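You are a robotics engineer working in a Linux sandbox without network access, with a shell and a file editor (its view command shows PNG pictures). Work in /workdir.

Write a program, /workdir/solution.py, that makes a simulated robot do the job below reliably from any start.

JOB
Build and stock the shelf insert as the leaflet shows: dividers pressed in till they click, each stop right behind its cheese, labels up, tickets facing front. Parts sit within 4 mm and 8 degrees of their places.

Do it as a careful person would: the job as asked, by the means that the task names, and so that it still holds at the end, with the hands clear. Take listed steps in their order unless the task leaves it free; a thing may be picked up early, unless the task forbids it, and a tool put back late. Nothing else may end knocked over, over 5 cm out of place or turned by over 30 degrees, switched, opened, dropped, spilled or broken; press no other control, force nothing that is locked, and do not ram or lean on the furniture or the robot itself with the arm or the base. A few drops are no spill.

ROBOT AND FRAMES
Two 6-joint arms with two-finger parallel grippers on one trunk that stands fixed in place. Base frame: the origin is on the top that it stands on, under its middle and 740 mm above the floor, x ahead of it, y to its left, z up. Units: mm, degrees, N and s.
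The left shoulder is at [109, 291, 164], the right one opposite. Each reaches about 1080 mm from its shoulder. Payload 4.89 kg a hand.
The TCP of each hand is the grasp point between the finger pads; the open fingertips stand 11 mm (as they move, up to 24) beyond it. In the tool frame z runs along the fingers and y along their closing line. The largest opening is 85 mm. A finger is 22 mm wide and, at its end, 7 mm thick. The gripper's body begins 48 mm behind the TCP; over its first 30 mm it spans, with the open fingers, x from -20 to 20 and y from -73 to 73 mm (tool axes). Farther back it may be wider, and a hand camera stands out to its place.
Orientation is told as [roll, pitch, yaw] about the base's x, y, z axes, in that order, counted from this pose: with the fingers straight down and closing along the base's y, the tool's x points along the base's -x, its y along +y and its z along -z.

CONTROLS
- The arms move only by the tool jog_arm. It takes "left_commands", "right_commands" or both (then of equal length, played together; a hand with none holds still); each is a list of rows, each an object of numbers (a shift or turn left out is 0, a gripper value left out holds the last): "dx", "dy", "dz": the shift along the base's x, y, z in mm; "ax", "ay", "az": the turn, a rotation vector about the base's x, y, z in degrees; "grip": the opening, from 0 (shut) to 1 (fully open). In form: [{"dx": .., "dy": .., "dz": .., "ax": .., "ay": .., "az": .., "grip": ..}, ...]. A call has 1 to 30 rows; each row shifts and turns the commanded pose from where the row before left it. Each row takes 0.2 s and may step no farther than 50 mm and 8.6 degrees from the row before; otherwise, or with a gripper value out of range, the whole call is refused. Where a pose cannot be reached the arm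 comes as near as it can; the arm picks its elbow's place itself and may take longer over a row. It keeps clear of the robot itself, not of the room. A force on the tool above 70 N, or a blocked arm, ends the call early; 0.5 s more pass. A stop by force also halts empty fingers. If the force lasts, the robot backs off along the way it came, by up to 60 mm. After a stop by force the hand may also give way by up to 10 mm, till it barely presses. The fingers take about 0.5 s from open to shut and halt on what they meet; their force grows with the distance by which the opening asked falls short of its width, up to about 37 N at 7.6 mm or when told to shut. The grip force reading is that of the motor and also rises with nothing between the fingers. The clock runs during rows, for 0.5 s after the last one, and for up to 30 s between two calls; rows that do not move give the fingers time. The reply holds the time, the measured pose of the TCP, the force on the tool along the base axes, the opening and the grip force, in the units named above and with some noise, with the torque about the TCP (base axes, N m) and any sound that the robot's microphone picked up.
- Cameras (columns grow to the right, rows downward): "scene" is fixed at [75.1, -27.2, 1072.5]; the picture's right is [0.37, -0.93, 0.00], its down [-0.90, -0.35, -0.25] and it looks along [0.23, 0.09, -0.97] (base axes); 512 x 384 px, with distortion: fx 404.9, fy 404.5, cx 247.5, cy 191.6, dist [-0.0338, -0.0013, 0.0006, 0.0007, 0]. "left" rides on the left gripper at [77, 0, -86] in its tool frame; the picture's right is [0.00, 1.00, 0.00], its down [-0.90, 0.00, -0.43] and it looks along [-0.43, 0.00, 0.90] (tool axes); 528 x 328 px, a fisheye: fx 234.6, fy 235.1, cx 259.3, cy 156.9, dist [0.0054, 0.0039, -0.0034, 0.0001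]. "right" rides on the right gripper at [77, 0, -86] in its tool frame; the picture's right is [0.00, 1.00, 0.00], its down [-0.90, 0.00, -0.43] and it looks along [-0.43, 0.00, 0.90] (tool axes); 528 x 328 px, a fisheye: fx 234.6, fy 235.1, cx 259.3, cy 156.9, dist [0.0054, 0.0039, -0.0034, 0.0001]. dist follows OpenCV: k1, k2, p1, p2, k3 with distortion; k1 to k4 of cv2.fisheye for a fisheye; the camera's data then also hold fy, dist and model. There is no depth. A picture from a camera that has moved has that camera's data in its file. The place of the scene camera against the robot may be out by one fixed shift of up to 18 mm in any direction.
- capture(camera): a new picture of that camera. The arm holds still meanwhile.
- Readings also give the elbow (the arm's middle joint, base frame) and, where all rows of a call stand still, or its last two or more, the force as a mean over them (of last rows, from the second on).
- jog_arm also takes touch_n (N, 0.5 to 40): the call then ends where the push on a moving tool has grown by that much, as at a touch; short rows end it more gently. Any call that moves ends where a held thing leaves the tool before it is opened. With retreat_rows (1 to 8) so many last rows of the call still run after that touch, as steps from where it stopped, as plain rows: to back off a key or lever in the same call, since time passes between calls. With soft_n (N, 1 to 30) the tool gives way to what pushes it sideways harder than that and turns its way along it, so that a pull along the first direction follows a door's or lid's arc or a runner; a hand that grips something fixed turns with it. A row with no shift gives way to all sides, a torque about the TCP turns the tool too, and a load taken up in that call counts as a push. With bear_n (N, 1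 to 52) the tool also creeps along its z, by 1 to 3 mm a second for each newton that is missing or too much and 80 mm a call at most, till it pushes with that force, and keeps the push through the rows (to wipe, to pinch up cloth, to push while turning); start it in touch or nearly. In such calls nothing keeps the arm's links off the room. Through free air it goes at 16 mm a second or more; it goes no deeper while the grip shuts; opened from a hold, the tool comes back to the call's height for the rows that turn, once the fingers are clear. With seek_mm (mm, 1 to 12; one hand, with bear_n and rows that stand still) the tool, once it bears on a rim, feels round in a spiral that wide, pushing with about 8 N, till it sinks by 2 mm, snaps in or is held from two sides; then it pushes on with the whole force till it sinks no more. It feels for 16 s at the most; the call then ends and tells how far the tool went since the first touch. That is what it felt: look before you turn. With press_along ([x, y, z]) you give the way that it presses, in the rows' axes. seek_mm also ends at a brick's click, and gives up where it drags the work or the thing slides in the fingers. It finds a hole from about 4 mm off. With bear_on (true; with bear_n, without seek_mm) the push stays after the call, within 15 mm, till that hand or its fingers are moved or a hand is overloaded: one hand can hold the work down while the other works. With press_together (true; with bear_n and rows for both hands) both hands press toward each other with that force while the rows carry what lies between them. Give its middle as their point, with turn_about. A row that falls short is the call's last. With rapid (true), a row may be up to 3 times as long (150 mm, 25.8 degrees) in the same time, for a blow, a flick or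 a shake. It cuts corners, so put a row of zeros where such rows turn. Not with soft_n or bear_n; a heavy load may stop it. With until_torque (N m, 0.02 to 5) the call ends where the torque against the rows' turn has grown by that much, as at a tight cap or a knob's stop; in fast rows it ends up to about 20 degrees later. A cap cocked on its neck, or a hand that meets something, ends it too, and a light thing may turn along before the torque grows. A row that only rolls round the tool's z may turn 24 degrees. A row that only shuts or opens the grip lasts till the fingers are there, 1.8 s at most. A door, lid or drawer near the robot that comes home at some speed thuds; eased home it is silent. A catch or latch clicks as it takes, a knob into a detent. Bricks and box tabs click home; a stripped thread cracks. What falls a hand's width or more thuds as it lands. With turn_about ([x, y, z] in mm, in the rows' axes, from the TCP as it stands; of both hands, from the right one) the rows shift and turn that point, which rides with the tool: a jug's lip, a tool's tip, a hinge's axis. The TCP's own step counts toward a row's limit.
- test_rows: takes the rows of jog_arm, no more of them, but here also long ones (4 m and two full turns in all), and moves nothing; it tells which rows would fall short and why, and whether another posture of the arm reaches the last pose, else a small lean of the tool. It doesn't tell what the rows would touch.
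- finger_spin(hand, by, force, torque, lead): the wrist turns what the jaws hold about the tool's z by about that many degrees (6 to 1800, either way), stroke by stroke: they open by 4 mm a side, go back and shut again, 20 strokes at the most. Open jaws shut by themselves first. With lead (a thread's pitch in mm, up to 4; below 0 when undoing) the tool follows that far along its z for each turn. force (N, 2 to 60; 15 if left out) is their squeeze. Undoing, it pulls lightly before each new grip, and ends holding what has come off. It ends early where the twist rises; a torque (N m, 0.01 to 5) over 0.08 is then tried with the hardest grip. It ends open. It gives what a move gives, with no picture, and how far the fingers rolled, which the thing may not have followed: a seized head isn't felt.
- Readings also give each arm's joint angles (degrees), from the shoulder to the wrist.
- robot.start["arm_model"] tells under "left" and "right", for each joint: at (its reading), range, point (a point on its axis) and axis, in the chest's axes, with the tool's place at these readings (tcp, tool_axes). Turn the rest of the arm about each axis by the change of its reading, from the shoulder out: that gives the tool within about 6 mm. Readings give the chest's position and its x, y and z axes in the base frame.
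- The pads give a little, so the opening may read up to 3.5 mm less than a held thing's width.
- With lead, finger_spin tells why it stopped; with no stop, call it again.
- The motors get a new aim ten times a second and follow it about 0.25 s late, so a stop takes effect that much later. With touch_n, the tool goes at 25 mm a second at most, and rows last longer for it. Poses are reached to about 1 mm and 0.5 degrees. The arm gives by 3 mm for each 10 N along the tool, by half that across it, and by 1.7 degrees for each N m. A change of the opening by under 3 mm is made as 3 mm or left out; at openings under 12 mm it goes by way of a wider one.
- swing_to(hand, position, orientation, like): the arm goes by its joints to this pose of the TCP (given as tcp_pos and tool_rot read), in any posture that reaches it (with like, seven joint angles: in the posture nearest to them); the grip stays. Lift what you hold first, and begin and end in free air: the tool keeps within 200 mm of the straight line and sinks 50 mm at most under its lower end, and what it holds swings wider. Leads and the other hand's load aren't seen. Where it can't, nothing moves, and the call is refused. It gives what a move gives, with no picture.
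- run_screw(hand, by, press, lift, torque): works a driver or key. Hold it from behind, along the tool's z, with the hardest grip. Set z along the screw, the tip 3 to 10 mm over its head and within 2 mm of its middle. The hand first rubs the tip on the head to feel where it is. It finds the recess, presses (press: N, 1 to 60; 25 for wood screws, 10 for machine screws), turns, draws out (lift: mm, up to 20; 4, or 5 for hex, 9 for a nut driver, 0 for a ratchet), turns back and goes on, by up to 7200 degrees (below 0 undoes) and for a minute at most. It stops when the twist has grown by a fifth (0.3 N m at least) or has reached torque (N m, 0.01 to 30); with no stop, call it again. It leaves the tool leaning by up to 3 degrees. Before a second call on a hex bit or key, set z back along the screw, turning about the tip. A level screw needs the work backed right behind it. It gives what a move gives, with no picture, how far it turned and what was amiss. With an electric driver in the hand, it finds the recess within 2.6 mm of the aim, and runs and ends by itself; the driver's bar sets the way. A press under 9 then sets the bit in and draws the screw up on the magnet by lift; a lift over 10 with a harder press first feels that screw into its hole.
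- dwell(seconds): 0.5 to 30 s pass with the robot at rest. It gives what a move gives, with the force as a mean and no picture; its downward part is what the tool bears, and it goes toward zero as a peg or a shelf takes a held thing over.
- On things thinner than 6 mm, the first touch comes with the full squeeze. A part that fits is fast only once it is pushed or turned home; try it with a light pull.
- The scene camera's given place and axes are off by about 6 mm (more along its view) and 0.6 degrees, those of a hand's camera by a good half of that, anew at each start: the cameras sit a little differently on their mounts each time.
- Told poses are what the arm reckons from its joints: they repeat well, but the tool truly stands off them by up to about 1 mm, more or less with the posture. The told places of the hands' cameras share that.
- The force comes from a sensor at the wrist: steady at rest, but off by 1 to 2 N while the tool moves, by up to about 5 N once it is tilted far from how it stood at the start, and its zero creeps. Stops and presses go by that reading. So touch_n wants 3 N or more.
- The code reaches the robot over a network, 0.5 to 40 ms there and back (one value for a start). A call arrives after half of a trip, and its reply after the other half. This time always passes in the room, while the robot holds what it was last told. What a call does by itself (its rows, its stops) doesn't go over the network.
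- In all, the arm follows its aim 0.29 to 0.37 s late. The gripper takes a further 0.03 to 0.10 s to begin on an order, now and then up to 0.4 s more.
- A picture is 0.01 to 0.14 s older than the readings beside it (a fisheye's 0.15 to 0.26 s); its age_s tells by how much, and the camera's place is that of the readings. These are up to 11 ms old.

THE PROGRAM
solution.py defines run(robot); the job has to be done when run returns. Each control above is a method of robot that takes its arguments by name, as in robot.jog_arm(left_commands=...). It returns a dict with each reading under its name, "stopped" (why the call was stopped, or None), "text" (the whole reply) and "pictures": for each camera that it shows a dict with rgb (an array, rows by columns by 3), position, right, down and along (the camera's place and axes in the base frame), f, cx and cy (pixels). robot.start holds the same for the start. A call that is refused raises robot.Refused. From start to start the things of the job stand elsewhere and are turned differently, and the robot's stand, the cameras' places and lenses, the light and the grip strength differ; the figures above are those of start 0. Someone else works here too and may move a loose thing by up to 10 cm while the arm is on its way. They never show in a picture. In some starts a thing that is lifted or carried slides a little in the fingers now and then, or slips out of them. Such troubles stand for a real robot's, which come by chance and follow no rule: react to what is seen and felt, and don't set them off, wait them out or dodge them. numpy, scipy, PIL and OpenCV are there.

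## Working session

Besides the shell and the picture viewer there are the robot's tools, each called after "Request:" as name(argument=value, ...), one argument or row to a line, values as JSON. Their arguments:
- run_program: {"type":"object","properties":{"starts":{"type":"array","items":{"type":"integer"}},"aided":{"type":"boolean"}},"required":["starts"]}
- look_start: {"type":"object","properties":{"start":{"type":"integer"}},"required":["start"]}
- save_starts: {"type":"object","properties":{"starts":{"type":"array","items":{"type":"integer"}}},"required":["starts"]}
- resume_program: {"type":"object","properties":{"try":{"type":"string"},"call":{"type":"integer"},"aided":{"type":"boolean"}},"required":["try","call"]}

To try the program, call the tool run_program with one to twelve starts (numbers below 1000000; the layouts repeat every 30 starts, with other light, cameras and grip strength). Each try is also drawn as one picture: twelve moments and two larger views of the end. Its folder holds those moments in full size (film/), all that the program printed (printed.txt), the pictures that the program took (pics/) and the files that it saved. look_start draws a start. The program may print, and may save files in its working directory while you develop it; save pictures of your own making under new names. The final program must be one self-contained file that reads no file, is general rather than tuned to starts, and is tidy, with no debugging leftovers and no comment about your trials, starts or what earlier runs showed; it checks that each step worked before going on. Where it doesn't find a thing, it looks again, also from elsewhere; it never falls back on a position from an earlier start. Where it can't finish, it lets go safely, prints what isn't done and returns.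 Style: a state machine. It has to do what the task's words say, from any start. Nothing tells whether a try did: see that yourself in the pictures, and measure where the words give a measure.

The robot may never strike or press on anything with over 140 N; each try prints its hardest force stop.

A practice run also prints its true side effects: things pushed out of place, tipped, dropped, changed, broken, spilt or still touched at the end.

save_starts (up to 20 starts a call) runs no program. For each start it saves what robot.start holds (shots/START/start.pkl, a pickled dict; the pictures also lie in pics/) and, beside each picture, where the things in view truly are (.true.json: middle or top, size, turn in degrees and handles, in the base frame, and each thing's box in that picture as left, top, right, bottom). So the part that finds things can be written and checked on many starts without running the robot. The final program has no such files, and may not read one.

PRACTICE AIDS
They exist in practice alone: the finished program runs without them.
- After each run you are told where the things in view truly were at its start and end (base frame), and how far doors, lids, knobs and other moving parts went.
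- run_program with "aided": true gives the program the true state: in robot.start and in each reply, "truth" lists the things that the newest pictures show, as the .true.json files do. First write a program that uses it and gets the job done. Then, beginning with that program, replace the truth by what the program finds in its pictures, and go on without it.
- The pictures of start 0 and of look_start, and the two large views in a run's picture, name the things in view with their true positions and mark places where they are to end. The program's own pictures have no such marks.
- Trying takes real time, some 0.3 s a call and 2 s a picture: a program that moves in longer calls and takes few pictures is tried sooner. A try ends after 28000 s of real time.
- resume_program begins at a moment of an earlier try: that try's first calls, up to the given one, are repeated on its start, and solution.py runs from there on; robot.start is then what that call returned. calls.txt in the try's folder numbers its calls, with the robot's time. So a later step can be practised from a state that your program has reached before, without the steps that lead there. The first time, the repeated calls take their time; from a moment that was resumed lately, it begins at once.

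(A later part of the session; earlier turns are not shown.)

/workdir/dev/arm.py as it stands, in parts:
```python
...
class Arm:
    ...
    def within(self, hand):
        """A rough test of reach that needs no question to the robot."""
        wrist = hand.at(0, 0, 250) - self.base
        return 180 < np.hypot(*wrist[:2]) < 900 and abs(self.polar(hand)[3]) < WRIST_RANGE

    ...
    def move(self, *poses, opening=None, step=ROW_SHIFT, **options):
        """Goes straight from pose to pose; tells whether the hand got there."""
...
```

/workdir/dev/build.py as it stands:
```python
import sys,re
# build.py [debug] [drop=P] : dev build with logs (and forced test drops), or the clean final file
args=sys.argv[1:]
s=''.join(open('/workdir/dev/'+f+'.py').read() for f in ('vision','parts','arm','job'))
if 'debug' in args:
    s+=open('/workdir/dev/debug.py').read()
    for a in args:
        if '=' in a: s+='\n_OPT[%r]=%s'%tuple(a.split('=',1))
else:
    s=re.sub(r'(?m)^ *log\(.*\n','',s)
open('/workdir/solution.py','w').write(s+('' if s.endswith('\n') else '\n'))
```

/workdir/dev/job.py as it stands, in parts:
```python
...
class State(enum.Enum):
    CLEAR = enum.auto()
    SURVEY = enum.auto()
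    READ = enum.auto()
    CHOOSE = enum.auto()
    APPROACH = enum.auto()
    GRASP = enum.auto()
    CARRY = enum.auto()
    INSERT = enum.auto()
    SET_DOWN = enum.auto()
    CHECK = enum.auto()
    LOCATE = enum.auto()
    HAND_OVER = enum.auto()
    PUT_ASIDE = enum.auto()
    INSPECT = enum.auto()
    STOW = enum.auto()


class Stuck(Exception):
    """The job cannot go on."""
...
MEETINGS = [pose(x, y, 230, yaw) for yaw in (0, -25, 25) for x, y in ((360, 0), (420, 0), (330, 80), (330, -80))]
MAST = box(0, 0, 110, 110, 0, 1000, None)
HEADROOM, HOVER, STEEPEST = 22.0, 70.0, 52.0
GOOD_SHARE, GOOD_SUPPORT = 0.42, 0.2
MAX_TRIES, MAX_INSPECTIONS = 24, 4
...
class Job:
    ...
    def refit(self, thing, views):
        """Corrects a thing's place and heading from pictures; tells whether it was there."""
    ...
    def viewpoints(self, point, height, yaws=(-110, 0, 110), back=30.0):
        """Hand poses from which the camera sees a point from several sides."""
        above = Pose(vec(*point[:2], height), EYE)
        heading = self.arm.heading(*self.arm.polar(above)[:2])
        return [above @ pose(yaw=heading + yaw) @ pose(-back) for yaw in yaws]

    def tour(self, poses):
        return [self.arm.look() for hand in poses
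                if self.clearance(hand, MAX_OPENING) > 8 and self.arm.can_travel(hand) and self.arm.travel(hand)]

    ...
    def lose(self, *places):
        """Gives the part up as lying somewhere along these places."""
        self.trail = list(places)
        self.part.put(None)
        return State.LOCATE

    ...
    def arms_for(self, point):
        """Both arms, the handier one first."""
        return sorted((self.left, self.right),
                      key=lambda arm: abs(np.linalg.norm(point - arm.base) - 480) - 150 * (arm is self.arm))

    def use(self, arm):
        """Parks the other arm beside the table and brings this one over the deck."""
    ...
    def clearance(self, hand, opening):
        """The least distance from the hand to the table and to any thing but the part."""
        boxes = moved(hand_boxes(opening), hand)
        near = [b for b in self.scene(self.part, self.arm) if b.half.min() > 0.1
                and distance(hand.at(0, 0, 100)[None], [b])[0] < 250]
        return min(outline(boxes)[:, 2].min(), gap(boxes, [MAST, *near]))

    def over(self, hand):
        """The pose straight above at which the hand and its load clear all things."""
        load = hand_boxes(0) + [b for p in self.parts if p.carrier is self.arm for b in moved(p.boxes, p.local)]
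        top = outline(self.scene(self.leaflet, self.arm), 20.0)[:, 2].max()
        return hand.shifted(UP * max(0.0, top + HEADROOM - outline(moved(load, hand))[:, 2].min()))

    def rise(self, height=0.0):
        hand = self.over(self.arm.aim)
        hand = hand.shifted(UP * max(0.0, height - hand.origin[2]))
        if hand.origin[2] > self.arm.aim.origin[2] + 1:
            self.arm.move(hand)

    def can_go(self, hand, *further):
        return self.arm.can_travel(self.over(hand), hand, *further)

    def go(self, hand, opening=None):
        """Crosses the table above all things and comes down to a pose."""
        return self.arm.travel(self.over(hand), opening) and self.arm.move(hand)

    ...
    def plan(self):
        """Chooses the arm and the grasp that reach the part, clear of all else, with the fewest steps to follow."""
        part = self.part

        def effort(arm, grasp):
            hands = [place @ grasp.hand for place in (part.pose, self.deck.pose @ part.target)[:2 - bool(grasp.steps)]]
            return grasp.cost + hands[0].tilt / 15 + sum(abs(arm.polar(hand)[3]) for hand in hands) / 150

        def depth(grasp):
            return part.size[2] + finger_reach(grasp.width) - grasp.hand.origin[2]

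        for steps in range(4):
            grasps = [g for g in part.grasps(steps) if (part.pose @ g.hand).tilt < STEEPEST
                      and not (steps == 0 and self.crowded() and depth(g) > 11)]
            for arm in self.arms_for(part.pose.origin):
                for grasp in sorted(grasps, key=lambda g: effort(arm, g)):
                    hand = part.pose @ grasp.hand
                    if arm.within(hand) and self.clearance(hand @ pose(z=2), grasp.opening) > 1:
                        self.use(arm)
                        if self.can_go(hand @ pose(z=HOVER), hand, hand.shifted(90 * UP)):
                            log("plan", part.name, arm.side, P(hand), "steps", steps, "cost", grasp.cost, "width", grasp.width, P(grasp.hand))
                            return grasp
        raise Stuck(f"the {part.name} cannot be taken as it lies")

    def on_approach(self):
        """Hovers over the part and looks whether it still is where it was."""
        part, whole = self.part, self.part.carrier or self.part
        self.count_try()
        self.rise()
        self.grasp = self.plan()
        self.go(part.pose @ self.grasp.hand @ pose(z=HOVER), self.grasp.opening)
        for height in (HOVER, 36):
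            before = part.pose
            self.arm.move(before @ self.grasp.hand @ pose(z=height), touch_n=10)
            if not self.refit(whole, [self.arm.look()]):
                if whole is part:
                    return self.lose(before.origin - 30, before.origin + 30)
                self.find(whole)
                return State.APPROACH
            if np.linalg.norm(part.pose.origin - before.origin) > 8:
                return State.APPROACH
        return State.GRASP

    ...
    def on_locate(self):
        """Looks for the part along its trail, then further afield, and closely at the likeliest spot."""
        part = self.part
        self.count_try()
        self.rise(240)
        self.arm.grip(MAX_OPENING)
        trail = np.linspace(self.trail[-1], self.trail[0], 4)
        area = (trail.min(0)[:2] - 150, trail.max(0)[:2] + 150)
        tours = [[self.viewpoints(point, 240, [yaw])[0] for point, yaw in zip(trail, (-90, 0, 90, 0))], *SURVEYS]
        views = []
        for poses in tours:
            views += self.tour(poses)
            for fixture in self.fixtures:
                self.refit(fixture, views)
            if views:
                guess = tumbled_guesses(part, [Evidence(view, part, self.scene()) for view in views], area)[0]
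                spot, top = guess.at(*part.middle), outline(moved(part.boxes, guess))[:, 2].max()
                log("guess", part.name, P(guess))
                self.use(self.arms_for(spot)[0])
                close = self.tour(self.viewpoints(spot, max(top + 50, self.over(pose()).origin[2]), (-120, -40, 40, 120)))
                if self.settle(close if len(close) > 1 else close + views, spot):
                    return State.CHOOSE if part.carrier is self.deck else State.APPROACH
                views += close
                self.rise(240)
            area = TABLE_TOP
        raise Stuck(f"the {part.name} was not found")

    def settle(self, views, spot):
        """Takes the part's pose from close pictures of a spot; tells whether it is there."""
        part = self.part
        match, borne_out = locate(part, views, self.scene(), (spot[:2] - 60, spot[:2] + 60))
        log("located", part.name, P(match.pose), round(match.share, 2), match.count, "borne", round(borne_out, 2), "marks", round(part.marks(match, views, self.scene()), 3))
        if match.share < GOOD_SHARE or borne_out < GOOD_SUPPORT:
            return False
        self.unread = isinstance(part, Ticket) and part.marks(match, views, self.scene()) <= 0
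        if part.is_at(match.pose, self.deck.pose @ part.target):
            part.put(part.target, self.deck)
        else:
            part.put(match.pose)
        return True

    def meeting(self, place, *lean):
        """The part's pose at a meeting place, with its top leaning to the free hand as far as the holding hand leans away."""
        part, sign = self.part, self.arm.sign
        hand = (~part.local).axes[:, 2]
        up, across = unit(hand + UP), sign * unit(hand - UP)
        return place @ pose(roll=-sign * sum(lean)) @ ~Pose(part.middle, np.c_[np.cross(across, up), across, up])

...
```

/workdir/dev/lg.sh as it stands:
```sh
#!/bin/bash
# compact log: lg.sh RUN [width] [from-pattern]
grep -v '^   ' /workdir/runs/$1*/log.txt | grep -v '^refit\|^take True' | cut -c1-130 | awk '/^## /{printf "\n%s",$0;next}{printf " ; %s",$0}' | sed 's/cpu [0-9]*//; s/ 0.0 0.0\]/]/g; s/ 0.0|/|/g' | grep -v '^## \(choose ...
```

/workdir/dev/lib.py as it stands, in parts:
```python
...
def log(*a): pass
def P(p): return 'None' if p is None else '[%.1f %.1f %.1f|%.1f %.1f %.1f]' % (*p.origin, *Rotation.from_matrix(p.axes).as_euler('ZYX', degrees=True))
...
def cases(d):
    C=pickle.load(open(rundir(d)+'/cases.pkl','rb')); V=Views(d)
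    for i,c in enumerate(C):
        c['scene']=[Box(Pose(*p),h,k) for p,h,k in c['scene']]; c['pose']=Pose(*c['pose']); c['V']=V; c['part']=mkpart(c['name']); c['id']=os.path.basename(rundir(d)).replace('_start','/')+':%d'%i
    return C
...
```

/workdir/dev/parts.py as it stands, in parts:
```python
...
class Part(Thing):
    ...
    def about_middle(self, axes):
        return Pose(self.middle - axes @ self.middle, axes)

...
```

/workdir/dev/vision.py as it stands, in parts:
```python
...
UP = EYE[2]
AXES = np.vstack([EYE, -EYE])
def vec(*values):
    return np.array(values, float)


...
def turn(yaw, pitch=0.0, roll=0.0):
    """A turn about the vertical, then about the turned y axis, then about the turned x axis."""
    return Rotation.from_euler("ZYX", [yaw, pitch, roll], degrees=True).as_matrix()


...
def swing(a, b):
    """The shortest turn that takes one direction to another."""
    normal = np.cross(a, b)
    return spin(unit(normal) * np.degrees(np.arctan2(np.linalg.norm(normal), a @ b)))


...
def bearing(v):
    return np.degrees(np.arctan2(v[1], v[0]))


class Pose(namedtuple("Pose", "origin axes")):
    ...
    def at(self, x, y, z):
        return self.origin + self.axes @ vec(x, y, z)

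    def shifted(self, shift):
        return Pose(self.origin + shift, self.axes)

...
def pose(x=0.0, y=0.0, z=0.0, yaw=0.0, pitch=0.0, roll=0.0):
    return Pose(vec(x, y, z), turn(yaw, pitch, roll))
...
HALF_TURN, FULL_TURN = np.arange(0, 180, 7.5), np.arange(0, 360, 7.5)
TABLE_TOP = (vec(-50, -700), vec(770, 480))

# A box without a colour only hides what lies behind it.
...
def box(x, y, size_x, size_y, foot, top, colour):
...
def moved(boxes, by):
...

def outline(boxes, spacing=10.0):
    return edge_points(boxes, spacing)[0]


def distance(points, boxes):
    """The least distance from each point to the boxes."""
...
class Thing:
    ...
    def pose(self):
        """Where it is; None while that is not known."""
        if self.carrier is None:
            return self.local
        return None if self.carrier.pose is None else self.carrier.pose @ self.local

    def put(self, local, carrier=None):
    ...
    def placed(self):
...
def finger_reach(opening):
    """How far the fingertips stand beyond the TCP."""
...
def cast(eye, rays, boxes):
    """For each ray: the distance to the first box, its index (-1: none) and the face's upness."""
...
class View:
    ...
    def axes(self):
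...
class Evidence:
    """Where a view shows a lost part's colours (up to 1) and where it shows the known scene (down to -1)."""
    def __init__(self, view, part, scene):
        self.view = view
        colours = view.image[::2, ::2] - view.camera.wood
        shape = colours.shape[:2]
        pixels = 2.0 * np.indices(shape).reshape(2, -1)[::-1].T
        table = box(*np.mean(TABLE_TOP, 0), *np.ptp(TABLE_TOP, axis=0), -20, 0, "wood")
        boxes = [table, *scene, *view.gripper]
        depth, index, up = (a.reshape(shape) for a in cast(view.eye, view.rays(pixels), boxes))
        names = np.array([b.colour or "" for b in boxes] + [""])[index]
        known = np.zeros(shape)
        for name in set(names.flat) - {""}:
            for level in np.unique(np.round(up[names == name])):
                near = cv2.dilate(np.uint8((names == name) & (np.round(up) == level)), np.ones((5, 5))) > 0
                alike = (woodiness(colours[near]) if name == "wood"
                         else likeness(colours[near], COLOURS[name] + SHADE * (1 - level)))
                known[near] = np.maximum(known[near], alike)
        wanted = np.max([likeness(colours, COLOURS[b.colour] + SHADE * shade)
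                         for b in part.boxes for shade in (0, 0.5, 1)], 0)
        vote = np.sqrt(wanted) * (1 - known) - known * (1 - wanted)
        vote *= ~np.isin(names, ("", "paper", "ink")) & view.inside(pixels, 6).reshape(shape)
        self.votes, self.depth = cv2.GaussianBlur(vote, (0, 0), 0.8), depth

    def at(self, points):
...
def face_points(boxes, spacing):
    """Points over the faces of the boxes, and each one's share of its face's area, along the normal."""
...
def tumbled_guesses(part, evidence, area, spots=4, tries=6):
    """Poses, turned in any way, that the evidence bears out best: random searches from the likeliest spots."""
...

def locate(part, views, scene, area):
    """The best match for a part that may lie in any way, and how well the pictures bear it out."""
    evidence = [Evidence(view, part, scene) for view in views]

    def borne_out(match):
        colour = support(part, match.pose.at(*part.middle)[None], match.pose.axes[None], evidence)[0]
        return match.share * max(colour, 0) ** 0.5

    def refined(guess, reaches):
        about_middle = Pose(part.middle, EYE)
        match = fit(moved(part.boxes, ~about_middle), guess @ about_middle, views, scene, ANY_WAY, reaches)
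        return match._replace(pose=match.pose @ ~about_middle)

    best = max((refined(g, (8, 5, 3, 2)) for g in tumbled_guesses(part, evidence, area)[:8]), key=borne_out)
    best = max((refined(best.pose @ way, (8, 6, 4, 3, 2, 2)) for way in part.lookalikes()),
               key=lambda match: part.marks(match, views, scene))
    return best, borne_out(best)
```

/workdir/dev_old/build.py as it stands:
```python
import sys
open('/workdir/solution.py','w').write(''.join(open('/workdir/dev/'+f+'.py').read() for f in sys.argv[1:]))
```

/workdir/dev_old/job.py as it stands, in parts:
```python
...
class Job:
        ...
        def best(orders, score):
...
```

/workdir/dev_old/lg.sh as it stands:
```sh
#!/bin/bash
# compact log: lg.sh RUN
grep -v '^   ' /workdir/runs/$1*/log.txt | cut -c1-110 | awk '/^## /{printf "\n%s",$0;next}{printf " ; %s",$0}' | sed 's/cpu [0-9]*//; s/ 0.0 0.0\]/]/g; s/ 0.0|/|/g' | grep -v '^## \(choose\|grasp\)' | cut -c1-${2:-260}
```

View /workdir/tmp/v.png

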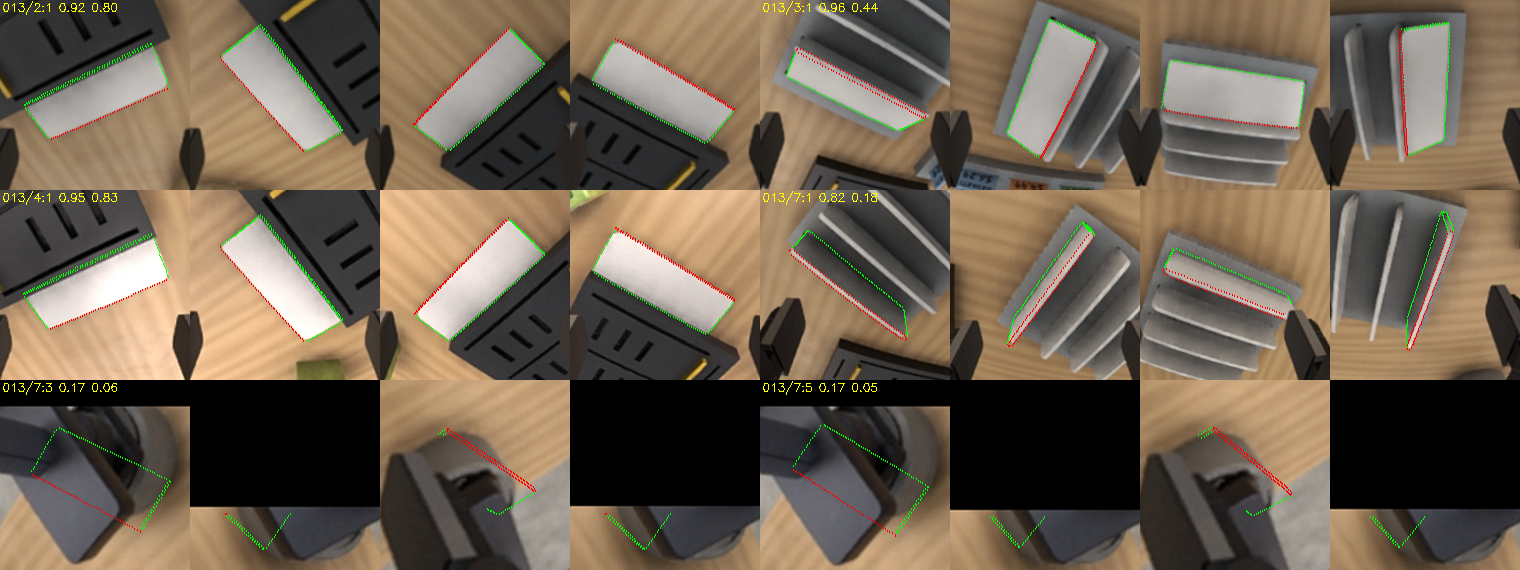

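```bash
cd /workdir; cat > dev/ed.py <<'E'
class Ed:
    def __init__(s,f): s.f='/workdir/dev/'+f+'.py'; s.s=open(s.f).read()
    def rep(s,a,b):
        assert s.s.count(a)==1,(s.s.count(a),a); s.s=s.s.replace(a,b); s.save()
    def span(s,a,b,new):
        i=s.s.index(a); j=s.s.index(b,i) if b else len(s.s); s.s=s.s[:i]+new+s.s[j:]; s.save()
    def save(s): open(s.f,'w').write(s.s)
E
cd dev; python3 - <<'E'
from ed import Ed
v=Ed('vision')
v.rep('''TABLE_TOP = (vec(-50, -700), vec(770, 480))
''','''TABLE_TOP = (vec(-50, -700), vec(770, 480))
''')
v.rep('''def outline(boxes''','''TABLE = box(*np.mean(TABLE_TOP, 0), *np.ptp(TABLE_TOP, axis=0), -20, 0, "wood")
MAST = box(0, 0, 110, 110, 0, 1000, None)


def outline(boxes''')
v.rep('''        table = box(*np.mean(TABLE_TOP, 0), *np.ptp(TABLE_TOP, axis=0), -20, 0, "wood")
        boxes = [table, *scene, *view.gripper]
''','''        boxes = [TABLE, MAST, *scene, *view.gripper]
''')
v.rep('''def locate(part''','''def rested(part, place, scene):
    """The pose set down on what lies just below it, and levelled if the part then lies flat on that."""
    upmost = max(AXES @ place.axes.T, key=lambda axis: axis[2])
    level = place @ part.about_middle(place.axes.T @ swing(upmost, UP) @ place.axes)
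    for candidate in (level, place) if upmost[2] > 0.995 else (place,):
        points = outline(moved(part.boxes, candidate), 3.0)
        fall = cast(points + 3 * UP, np.tile(-UP, (len(points), 1)), [TABLE, *scene])[0].min() - 3
        if -1.5 < fall < 4.5:
            return candidate.shifted(-fall * UP)
    return place


def locate(part''')
v.rep('''    return best, borne_out(best)
''','''    return best._replace(pose=rested(part, best.pose, scene)), borne_out(best)
''')
j=Ed('job')
j.rep('MAST = box(0, 0, 110, 110, 0, 1000, None)\n','')
j.rep('GOOD_SHARE, GOOD_SUPPORT = 0.42, 0.2','GOOD_SHARE, GOOD_SUPPORT = 0.42, 0.1')
j.rep('    HAND_OVER = enum','    NUDGE = enum.auto()\n    HAND_OVER = enum')
j.rep('''        raise Stuck(f"the {part.name} cannot be taken as it lies")
''','''        return None
''')
j.rep('''        self.grasp = self.plan()
''','''        self.grasp = self.plan()
        if self.grasp is None:
            return State.NUDGE
''')
j.span('        views = []\n        for poses in tours:','    def settle','''        views, tried = [], []
        for poses in tours:
            views += self.tour(poses)
            for fixture in self.fixtures:
                self.refit(fixture, views)
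            guesses = tumbled_guesses(part, [Evidence(view, part, self.scene()) for view in views], area) if views else []
            for guess in guesses[:12]:
                spot, top = guess.at(*part.middle), outline(moved(part.boxes, guess))[:, 2].max()
                if all(np.linalg.norm(spot - other) > 45 for other in tried):
                    log("guess", part.name, P(guess))
                    tried.append(spot)
                    self.use(self.arms_for(spot)[0])
                    height = max(top + 50, self.over(pose()).origin[2])
                    close = self.tour(self.viewpoints(spot, height, (-120, -40, 40, 120)))
                    if self.settle(close if len(close) > 1 else close + views, spot):
                        return State.CHOOSE if part.carrier is self.deck else State.APPROACH
                    self.rise(240)
            area = TABLE_TOP
        raise Stuck(f"the {part.name} was not found")

''')
j.rep('''    def meeting(self''','''    def drags(self):
        """Poses of the shut hand on the part, each with a shift that brings it into the open; the best first."""
        part = self.part
        points = face_points(part.placed(), 4.0)[0]
        foot, top = points[:, 2].min(), points[:, 2].max()
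        walls = [MAST] + [b for b in self.scene(part) if b.half.min() > 0.1 and outline([b])[:, 2].max() > foot + 3]

        def room(shift):
            gaps = [distance(points + share * shift, walls) for share in (0.15, 0.3, 0.6, 1.0)]
            return np.minimum(gaps[-1], 30).mean() - 300 * max(np.mean(g == 0) for g in gaps)

        crest = points[points[:, 2] > top - 4].mean(0)
        spots = [part.pose.at(*part.middle), crest][::1 if abs(part.pose.axes[2, 1]) > 0.6 else -1]
        shifts = sorted((turn(angle) @ vec(DRAG, 0, 0) for angle in range(0, 360, 10)), key=room, reverse=True)
        for shift, spot, yaw in itertools.product(shifts[:6], spots, (0, 90, 180, 270)):
            tip = points[np.linalg.norm((points - spot)[:, :2], axis=1) < 12, 2].max()
            yield pose(*spot[:2], tip + finger_reach(0), bearing(shift) + yaw), shift

    def on_nudge(self):
        """Drags a part that leaves the fingers no room into the open, with the fingertips pressed on it."""
        for arm, (hand, shift) in itertools.product(self.arms_for(self.part.pose.origin), self.drags()):
            if arm.within(hand) and min(self.clearance(hand.shifted(s * shift), 0) for s in (0, 0.5, 1)) > 0.5:
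                self.use(arm)
                if self.can_go(hand, hand.shifted(shift)):
                    log("drag", P(hand), shift)
                    self.go(hand @ pose(z=20), 0)
                    arm.move(hand @ pose(z=-6), step=4.0, touch_n=4)
                    arm.move(arm.aim.shifted(shift), step=3.0, bear_n=5)
                    return self.lose(arm.pose.origin)
        raise Stuck(f"the {self.part.name} cannot be taken as it lies")

    def meeting(self''')
j.rep('HEADROOM, HOVER, STEEPEST = 22.0, 70.0, 52.0','HEADROOM, HOVER, DRAG, STEEPEST = 22.0, 70.0, 38.0, 52.0')
E
cat > ../tmp/a.py <<'E'
import sys; sys.path.insert(0,'/workdir/dev')
from lib import *
for r in ('013_start2','013_start3','013_start4','013_start7'):
    c=cases(r)[1]; p=c['part']; q=rested(p,c['pose'],c['scene']); print(P(c['pose']),P(q))
    class J(Job):
        def __init__(s): pass
        def scene(s,*a): return c['scene']
    j=J(); j.part=p; p.put(q); j.arm=None
    for h,s in list(j.drags())[:8:2]: print('  ',P(h),s,round(j.clearance(h,0),1))
E
python3 ../tmp/a.py; python3 build.py debug "drop={'D':.6,'S':.7,'T':.7,'C':.7}" tumble=0.3
```

```text
[352.0 -249.6 4.9|-0.0 -0.4 92.5] [352.0 -249.6 2.4|-0.0 -0.0 90.0]
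   [352.0 -272.6 28.7|-130.0 0.0 0.0] [-24.43 -29.11   0.  ] 4.7
   [352.0 -272.6 28.7|50.0 0.0 0.0] [-24.43 -29.11   0.  ] 4.7
   [352.0 -272.6 28.7|-130.0 0.0 0.0] [-24.43 -29.11   0.  ] 4.7
   [352.0 -272.6 28.7|50.0 0.0 0.0] [-24.43 -29.11   0.  ] 4.7
[255.5 63.1 17.4|-5.9 -0.4 -57.6] [255.5 63.1 18.4|-5.9 -0.4 -57.6]
   [257.5 82.4 64.0|-120.0 0.0 0.0] [-19.   -32.91   0.  ] 3.0
   [257.5 82.4 64.0|60.0 0.0 0.0] [-19.   -32.91   0.  ] 3.0
   [259.1 99.5 68.2|-120.0 0.0 0.0] [-19.   -32.91   0.  ] 0.0
   [259.1 99.5 68.2|60.0 0.0 0.0] [-19.   -32.91   0.  ] 0.0
[365.1 -248.5 4.2|-0.1 -0.2 92.0] [365.1 -248.5 2.4|-0.1 -0.0 90.0]
   [365.0 -271.5 28.7|-130.0 0.0 0.0] [-24.43 -29.11   0.  ] 4.7
   [365.0 -271.5 28.7|50.0 0.0 0.0] [-24.43 -29.11   0.  ] 4.7
   [365.0 -271.5 28.7|-130.0 0.0 0.0] [-24.43 -29.11   0.  ] 4.7
   [365.0 -271.5 28.7|50.0 0.0 0.0] [-24.43 -29.11   0.  ] 4.7
[243.1 69.3 7.2|-20.4 0.1 -0.8] [243.3 69.6 7.4|-20.4 0.0 -0.0]
   [243.3 69.6 77.4|-110.0 0.0 0.0] [-13.   -35.71   0.  ] 25.2
   [243.3 69.6 77.4|70.0 0.0 0.0] [-13.   -35.71   0.  ] 25.2
   [243.3 69.6 77.4|-110.0 0.0 0.0] [-13.   -35.71   0.  ] 25.2
   [243.3 69.6 77.4|70.0 0.0 0.0] [-13.   -35.71   0.  ] 25.2
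```

Request:
run_program(
  starts=[2,3,7],
)

```text
start 2: the program ran to its end; ended at 908 s after 554 calls; force stops 0; side effects: none; picture: runs/014_start2/film.png
truly, at the start (base frame, mm): lane stop middle [475.0, 230.0, 40.0], turned -86.0 degrees; colby ticket middle [428.0, 158.0, 27.0], turned -86.0 degrees; colby block middle [154.0, -265.0, 30.0], turned -106.0 degrees; lane stop middle [480.0, 162.0, 40.0], turned -86.0 degrees; havarti ticket middle [434.0, 90.0, 27.0], turned -86.0 degrees; havarti block middle [422.0, -420.0, 30.0], turned 45.0 degrees; lane stop middle [485.0, 94.0, 40.0], turned -86.0 degrees; pesto jack ticket middle [423.0, 226.0, 27.0], turned -86.0 degrees; pesto jack block middle [256.0, -552.0, 30.0], turned -110.0 degrees; lane divider middle [180.0, 149.0, 29.0], turned -70.0 degrees; lane divider middle [193.0, 113.0, 29.0], turned -70.0 degrees; lane divider middle [205.0, 77.0, 29.0], turned -70.0 degrees; lane divider middle [218.0, 41.0, 29.0], turned -70.0 degrees; shelf insert leaflet middle [667.0, -176.0, 133.0], turned -87.0 degrees; shelf deck middle [344.0, -140.0, 13.0], turned -90.0 degrees; tag rack middle [454.0, 160.0, 9.0], turned -86.0 degrees
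truly, at the end (base frame, mm): lane stop middle [475.0, 230.0, 40.0], turned -86.0 degrees; colby ticket middle [428.0, 158.0, 27.0], turned -86.0 degrees; colby block middle [154.0, -265.0, 30.0], turned -106.0 degrees; lane stop middle [480.0, 162.0, 40.0], turned -86.0 degrees; havarti ticket middle [434.0, 90.0, 27.0], turned -86.0 degrees; havarti block middle [422.0, -420.0, 30.0], turned 45.0 degrees; lane stop middle [485.0, 94.0, 40.0], turned -86.0 degrees; pesto jack ticket middle [423.0, 226.0, 27.0], turned -86.0 degrees; pesto jack block middle [256.0, -552.0, 30.0], turned -110.0 degrees; lane divider middle [181.0, 78.0, 29.0], turned -68.0 degrees; lane divider middle [195.0, 43.0, 29.0], turned -68.0 degrees; lane divider middle [210.0, 8.0, 29.0], turned -68.0 degrees; lane divider middle [355.0, -237.0, 30.0], turned -90.0 degrees; divider rack middle [202.0, 25.0, 8.0], turned -68.0 degrees; shelf deck middle [344.0, -141.0, 13.0], turned -90.0 degrees; tag rack middle [454.0, 160.0, 9.0], turned -86.0 degrees
Stopped: the divider could not be put in
Not done: divider, divider, divider, divider, stop, stop, stop, pesto ticket, havarti ticket, colby ticket, pesto, havarti, colby

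start 3: the program ran to its end; ended at 687 s after 391 calls; force stops 0; side effects: none; picture: runs/014_start3/film.png
truly, at the start (base frame, mm): lane stop middle [452.0, 168.0, 40.0], turned -89.0 degrees; colby ticket middle [401.0, 100.0, 27.0], turned -89.0 degrees; colby block middle [310.0, -494.0, 30.0], turned -151.0 degrees; lane stop middle [453.0, 100.0, 40.0], turned -89.0 degrees; havarti ticket middle [402.0, 32.0, 27.0], turned -89.0 degrees; havarti block middle [507.0, -134.0, 30.0], turned 114.0 degrees; lane stop middle [454.0, 32.0, 40.0], turned -89.0 degrees; pesto jack ticket middle [400.0, 168.0, 27.0], turned -89.0 degrees; pesto jack block middle [497.0, -325.0, 30.0], turned -48.0 degrees; lane divider middle [266.0, 180.0, 29.0], turned -96.0 degrees; lane divider middle [262.0, 142.0, 29.0], turned -96.0 degrees; lane divider middle [258.0, 104.0, 29.0], turned -96.0 degrees; lane divider middle [254.0, 66.0, 29.0], turned -96.0 degrees; shelf insert leaflet middle [673.0, -187.0, 133.0], turned -90.0 degrees; tag rack middle [427.0, 100.0, 9.0], turned -89.0 degrees; shelf deck middle [344.0, -140.0, 13.0], turned -90.0 degrees
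truly, at the end (base frame, mm): lane stop middle [452.0, 168.0, 40.0], turned -89.0 degrees; colby ticket middle [401.0, 100.0, 27.0], turned -89.0 degrees; colby block middle [310.0, -494.0, 30.0], turned -151.0 degrees; lane stop middle [453.0, 100.0, 40.0], turned -89.0 degrees; havarti ticket middle [402.0, 32.0, 27.0], turned -89.0 degrees; havarti block middle [507.0, -134.0, 30.0], turned 114.0 degrees; lane stop middle [454.0, 32.0, 40.0], turned -89.0 degrees; pesto jack ticket middle [400.0, 168.0, 27.0], turned -89.0 degrees; pesto jack block middle [497.0, -325.0, 30.0], turned -48.0 degrees; lane divider middle [259.0, 168.0, 29.0], turned -96.0 degrees; lane divider middle [255.0, 130.0, 29.0], turned -96.0 degrees; lane divider middle [251.0, 93.0, 29.0], turned -96.0 degrees; lane divider middle [249.0, 72.0, 28.0], turned -96.0 degrees; divider rack middle [253.0, 111.0, 8.0], turned -96.0 degrees; tag rack middle [427.0, 100.0, 9.0], turned -89.0 degrees; shelf deck middle [344.0, -140.0, 13.0], turned -90.0 degrees
Stopped: the divider could not be put in
Not done: divider, divider, divider, divider, stop, stop, stop, pesto ticket, havarti ticket, colby ticket, pesto, havarti, colby

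start 7: the program ran to its end; ended at 285 s after 172 calls; force stops 0; side effects: none; picture: runs/014_start7/film.png
truly, at the start (base frame, mm): lane stop middle [547.0, 209.0, 40.0], turned -92.0 degrees; colby ticket middle [493.0, 143.0, 27.0], turned -92.0 degrees; colby block middle [292.0, -392.0, 30.0], turned 61.0 degrees; lane stop middle [545.0, 141.0, 40.0], turned -92.0 degrees; havarti ticket middle [491.0, 75.0, 27.0], turned -92.0 degrees; havarti block middle [411.0, -301.0, 30.0], turned 14.0 degrees; lane stop middle [543.0, 73.0, 40.0], turned -92.0 degrees; pesto jack ticket middle [495.0, 211.0, 27.0], turned -92.0 degrees; pesto jack block middle [419.0, -417.0, 30.0], turned -133.0 degrees; lane divider middle [284.0, 177.0, 29.0], turned -110.0 degrees; lane divider middle [271.0, 141.0, 29.0], turned -110.0 degrees; lane divider middle [257.0, 105.0, 29.0], turned -110.0 degrees; lane divider middle [244.0, 70.0, 29.0], turned -110.0 degrees; shelf insert leaflet middle [656.0, -274.0, 133.0], turned -98.0 degrees; shelf deck middle [344.0, -140.0, 13.0], turned -90.0 degrees; tag rack middle [519.0, 142.0, 9.0], turned -92.0 degrees
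truly, at the end (base frame, mm): lane stop middle [547.0, 209.0, 40.0], turned -92.0 degrees; colby ticket middle [493.0, 143.0, 27.0], turned -92.0 degrees; colby block middle [292.0, -392.0, 30.0], turned 61.0 degrees; lane stop middle [545.0, 141.0, 40.0], turned -92.0 degrees; havarti ticket middle [491.0, 75.0, 27.0], turned -92.0 degrees; havarti block middle [411.0, -301.0, 30.0], turned 14.0 degrees; lane stop middle [543.0, 73.0, 40.0], turned -92.0 degrees; pesto jack ticket middle [495.0, 211.0, 27.0], turned -92.0 degrees; pesto jack block middle [419.0, -417.0, 30.0], turned -133.0 degrees; lane divider middle [284.0, 177.0, 29.0], turned -110.0 degrees; lane divider middle [271.0, 141.0, 29.0], turned -110.0 degrees; lane divider middle [257.0, 106.0, 29.0], turned -110.0 degrees; lane divider middle [359.0, -235.0, 36.0], turned -90.0 degrees; divider rack middle [264.0, 124.0, 8.0], turned -110.0 degrees; shelf deck middle [344.0, -140.0, 13.0], turned -90.0 degrees; tag rack middle [519.0, 142.0, 9.0], turned -92.0 degrees
Stopped: the divider was not found
Not done: divider, divider, divider, divider, stop, stop, stop, pesto ticket, havarti ticket, colby ticket, pesto, havarti, colby
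```

```bash
cd /workdir; bash dev/lg.sh 014_start2 330 | head -24; echo; bash dev/lg.sh 014_start7 700 | tail -n +6 | head; echo; grep -A8 "^drag" runs/014_start3/log.txt | head -9 | cut -c1-330;  grep "^drag\|^located" runs/014_start3/log.txt | head -8
```

```text
approach divider  ; plan divider right [218.5 41.4 51.9|19.9] steps 0 cost 0.0 width 4.7 [0.0 0.0 45.9|0.0]
grasp divider 
carry divider  ; FORCED DROP divider
locate divider  ; guess divider [352.7 -252.3 2.1|-179.9 -0.1 -86.4] ; case 1 [13, 14, 15, 16] ; located divider [354.5 -251.0 2.4|-1.4 -0.0 90.0] 0.93 560 borne 0.81 marks 0.763
approach divider 
nudge divider  ; drag [354.0 -274.0 28.7|-130.0] [-24.43 -29.11   0.  ]
locate divider  ; guess divider [328.5 -278.2 3.1|-0.8 -2.5 88.0] ; case 3 [21, 22, 23, 24] ; located divider [329.8 -279.5 2.4|-1.4 -0.0 90.0] 0.96 685 borne 0.85 marks 0.475
approach divider  ; plan divider right [359.2 -303.2 19.6|-1.4 -0.0 0.0] steps 1 cost 4.5 width 46.0 [30.0 17.3 23.0|0.0 0.0 -90.0]
grasp divider 
hand_over divider  ; REAL SLIP divider
locate divider  ; guess divider [325.1 -254.4 2.7|-2.3 -0.0 92.3] ; case 5 [31, 32, 33, 34] ; located divider [327.1 -253.5 2.4|-4.0 -0.0 90.0] 0.91 649 borne 0.8 marks 0.661
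approach divider 
nudge divider  ; drag [325.5 -276.4 28.7|-130.0] [-24.43 -29.11   0.  ]
locate divider  ; guess divider [300.5 -280.8 4.9|-4.8 -3.1 89.6] ; case 7 [39, 40, 41, 42] ; located divider [302.3 -281.9 2.4|-4.0 -0.0 90.0] 0.96 685 borne 0.85 marks 0.503
approach divider  ; plan divider right [330.6 -306.9 19.6|-4.0 -0.0 0.0] steps 1 cost 4.5 width 46.0 [30.0 17.3 23.0|0.0 0.0 -90.0]
grasp divider 
hand_over divider  ; pass [330.0 -13.2 241.2|179.8 0.1 -45.0] [372.4 25.0 252.4|179.8 0.1 45.0] [-13.0 0.0 57.9|0.0] ; passed [-0.6 1.7 0.1|-0.0 0.3 -0.0] 0.88 378
carry divider  ; hold [-0.0 1.2 -0.0|0.0] 0.97 132
insert divider  ; at [-0.4 0.2 12.0|-0.0 0.1 0.2] ; at [0.6 -1.0 0.5|0.1 0.1 -0.3] ; at [-0.3 0.5 11.4|0.1 -0.0 0.2] ; at [-0.6 0.4 11.5|0.1 -0.0 0.2] ; at [0.8 -0.1 11.4|-0.4 0.1 -0.2] ; at [-0.9 -0.6 11.2|0.1 0.1 -0.2] ; at [0.3 -0.2 11.4|0.1 0.1 0.3] ; at [0.3 0.4 11.4|-0.0 -0.5 0.2] ; at [0.3 0.1 11.3|0.1 -0.0 -0.2] ; at 
check divider  ; verify divider [2.2 3.1 3.2|-1.4 -0.7 0.0] 0.67 329
locate divider  ; guess divider [408.8 -160.7 42.0|-95.3 8.9 103.1] ; calibrate [343.7 -141.1|0.0] 0.7411777050336602 [-1.29  2.12 -5.8  -0.17 -0.16  0.15] ; case 9 [59, 60, 61, 62] ; located divider [326.6 -194.8 2.3|0.0 0.0 90.0] 0.0 0 borne 0.0 marks 0.0 ; guess divider [380.2 -210.6 13.4|-125.2 1.8 92.3] ; case 10 [63, 64
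approach divider 
nudge divider  ; drag [207.2 42.2 41.4|-90.0] [ -0. -38.   0.]

grasp divider 
carry divider  ; hold [0.0 0.2|0.0] 0.91 64
insert divider  ; at [1.3 -1.0 12.1|-0.3 -0.1 0.0] ; at [-0.5 0.2 1.5|0.3] ; at [0.8 -0.0 10.2|-0.2 0.0 -0.1] ; at [-0.6 0.4 9.1|0.2] ; at [-0.3 -0.9 8.5|-0.2 -0.1 -0.1]
locate divider  ; guess divider [336.1 -178.0 8.2|-99.6 -4.2 92.3] ; case 3 [24, 25, 26, 27] ; located divider [346.5 -157.5 5.1|-64.0 -2.5 89.2] 0.0 0 borne 0.0 marks 0.0 ; guess divider [270.2 -137.3 4.2|98.6 0.0 90.0] ; case 4 [28, 29, 30, 31] ; located divider [345.4 -236.0 13.0|180.0 4.9 0.7] 0.74 339 borne 0.01 marks 0.304 ; guess divider [50.0 -429.1 12.2|-16.3 11.3 80.0] ; case 6 [20, 21, 22, 23, 32, 33, 34, 35] ; located divider [46.6 -428.4 15.0|-25.7 21.2 73.1] 0.07 607 borne 0.0 marks 0.556 ; guess divider [81.1 -471.6 76.3|171.1 -53.2 93.5] ; case 7 [20, 21, 22, 23, 32, 33, 34, 35] ; located divider [47.1 -430.3 6.5|-28.1 5.8 78.1] 0.06 639 borne 0.01 marks 0.223 ; guess divi
stow divider 


drag [257.2 83.1 63.8|-30.0 0.0 0.0] [-19.   -32.91   0.  ]
   jog r 30  [258.1 82.9 119.0|-29.9 0.0 -0.1] w 0.0 29.5 F [0.1, -0.1, 0.2] t 120.7 
   jog r 1  [258.2 82.9 119.0|-29.9 0.0 -0.1] w 0.0 29.5 F [0.2, 0.0, 0.1] t 121.6 
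   jog r 3  [258.1 83.0 82.9|-29.9 0.0 -0.1] w 0.0 28.6 F [0.6, 0.2, 0.0] t 122.8 
   jog r 9 {'touch_n': 4} [258.4 83.3 57.8|-29.9 0.0 0.0] w 0.0 28.9 F [-0.1, -0.4, 2.8] t 125.3 
   jog r 15 {'bear_n': 5} [239.2 51.6 39.5|-29.9 0.0 0.2] w 0.0 31.6 F [1.2, 2.2, 6.1] t 128.9 
## locate divider cpu 29
   jog r 7  [238.5 50.1 237.3|-29.9 0.0 -0.1] w 0.0 29.2 F [0.5, 0.0, -0.2] t 131.0 
   jog r 3  [238.5 50.2 237.2|-29.9 0.0 -0.1] w 85.2 0.1 F [0.4, -0.1, -0.3] t 132.6 
located divider [255.2 63.8 18.0|174.1 0.1 57.1] 0.97 420 borne 0.44 marks 0.076
drag [257.2 83.1 63.8|-30.0 0.0 0.0] [-19.   -32.91   0.  ]
located divider [258.8 102.2 43.3|-6.1 -0.4 122.7] 0.99 290 borne 0.45 marks 0.195
drag [256.8 82.9 64.2|-30.0 0.0 0.0] [-19.   -32.91   0.  ]
located divider [253.7 62.7 18.2|173.9 0.2 56.9] 0.96 381 borne 0.43 marks 0.228
drag [255.7 81.9 64.1|-30.0 0.0 0.0] [-19.   -32.91   0.  ]
located divider [253.3 61.5 18.1|173.9 0.1 56.8] 0.98 395 borne 0.45 marks 0.16
drag [255.3 80.7 64.0|-30.0 0.0 0.0] [-19.   -32.91   0.  ]
```

```bash
cd /workdir; wc -l dev/*.py
```

```text
   108 dev/arm.py
    36 dev/base.py
    11 dev/build.py
    19 dev/cam.py
    90 dev/collect.py
    48 dev/data.py
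    72 dev/debug.py
     7 dev/ed.py
    41 dev/exp1.py
    57 dev/geo1.py
   623 dev/job.py
    36 dev/lib.py
    12 dev/mont.py
   164 dev/parts.py
     9 dev/show.py
    14 dev/t1.py
     9 dev/t10.py
    11 dev/t2.py
    47 dev/t3.py
    13 dev/t4.py
    12 dev/t5.py
    20 dev/t6.py
    12 dev/t7.py
    13 dev/t8.py
    24 dev/t9.py
     7 dev/views.py
   578 dev/vision.py
  2093 total
```

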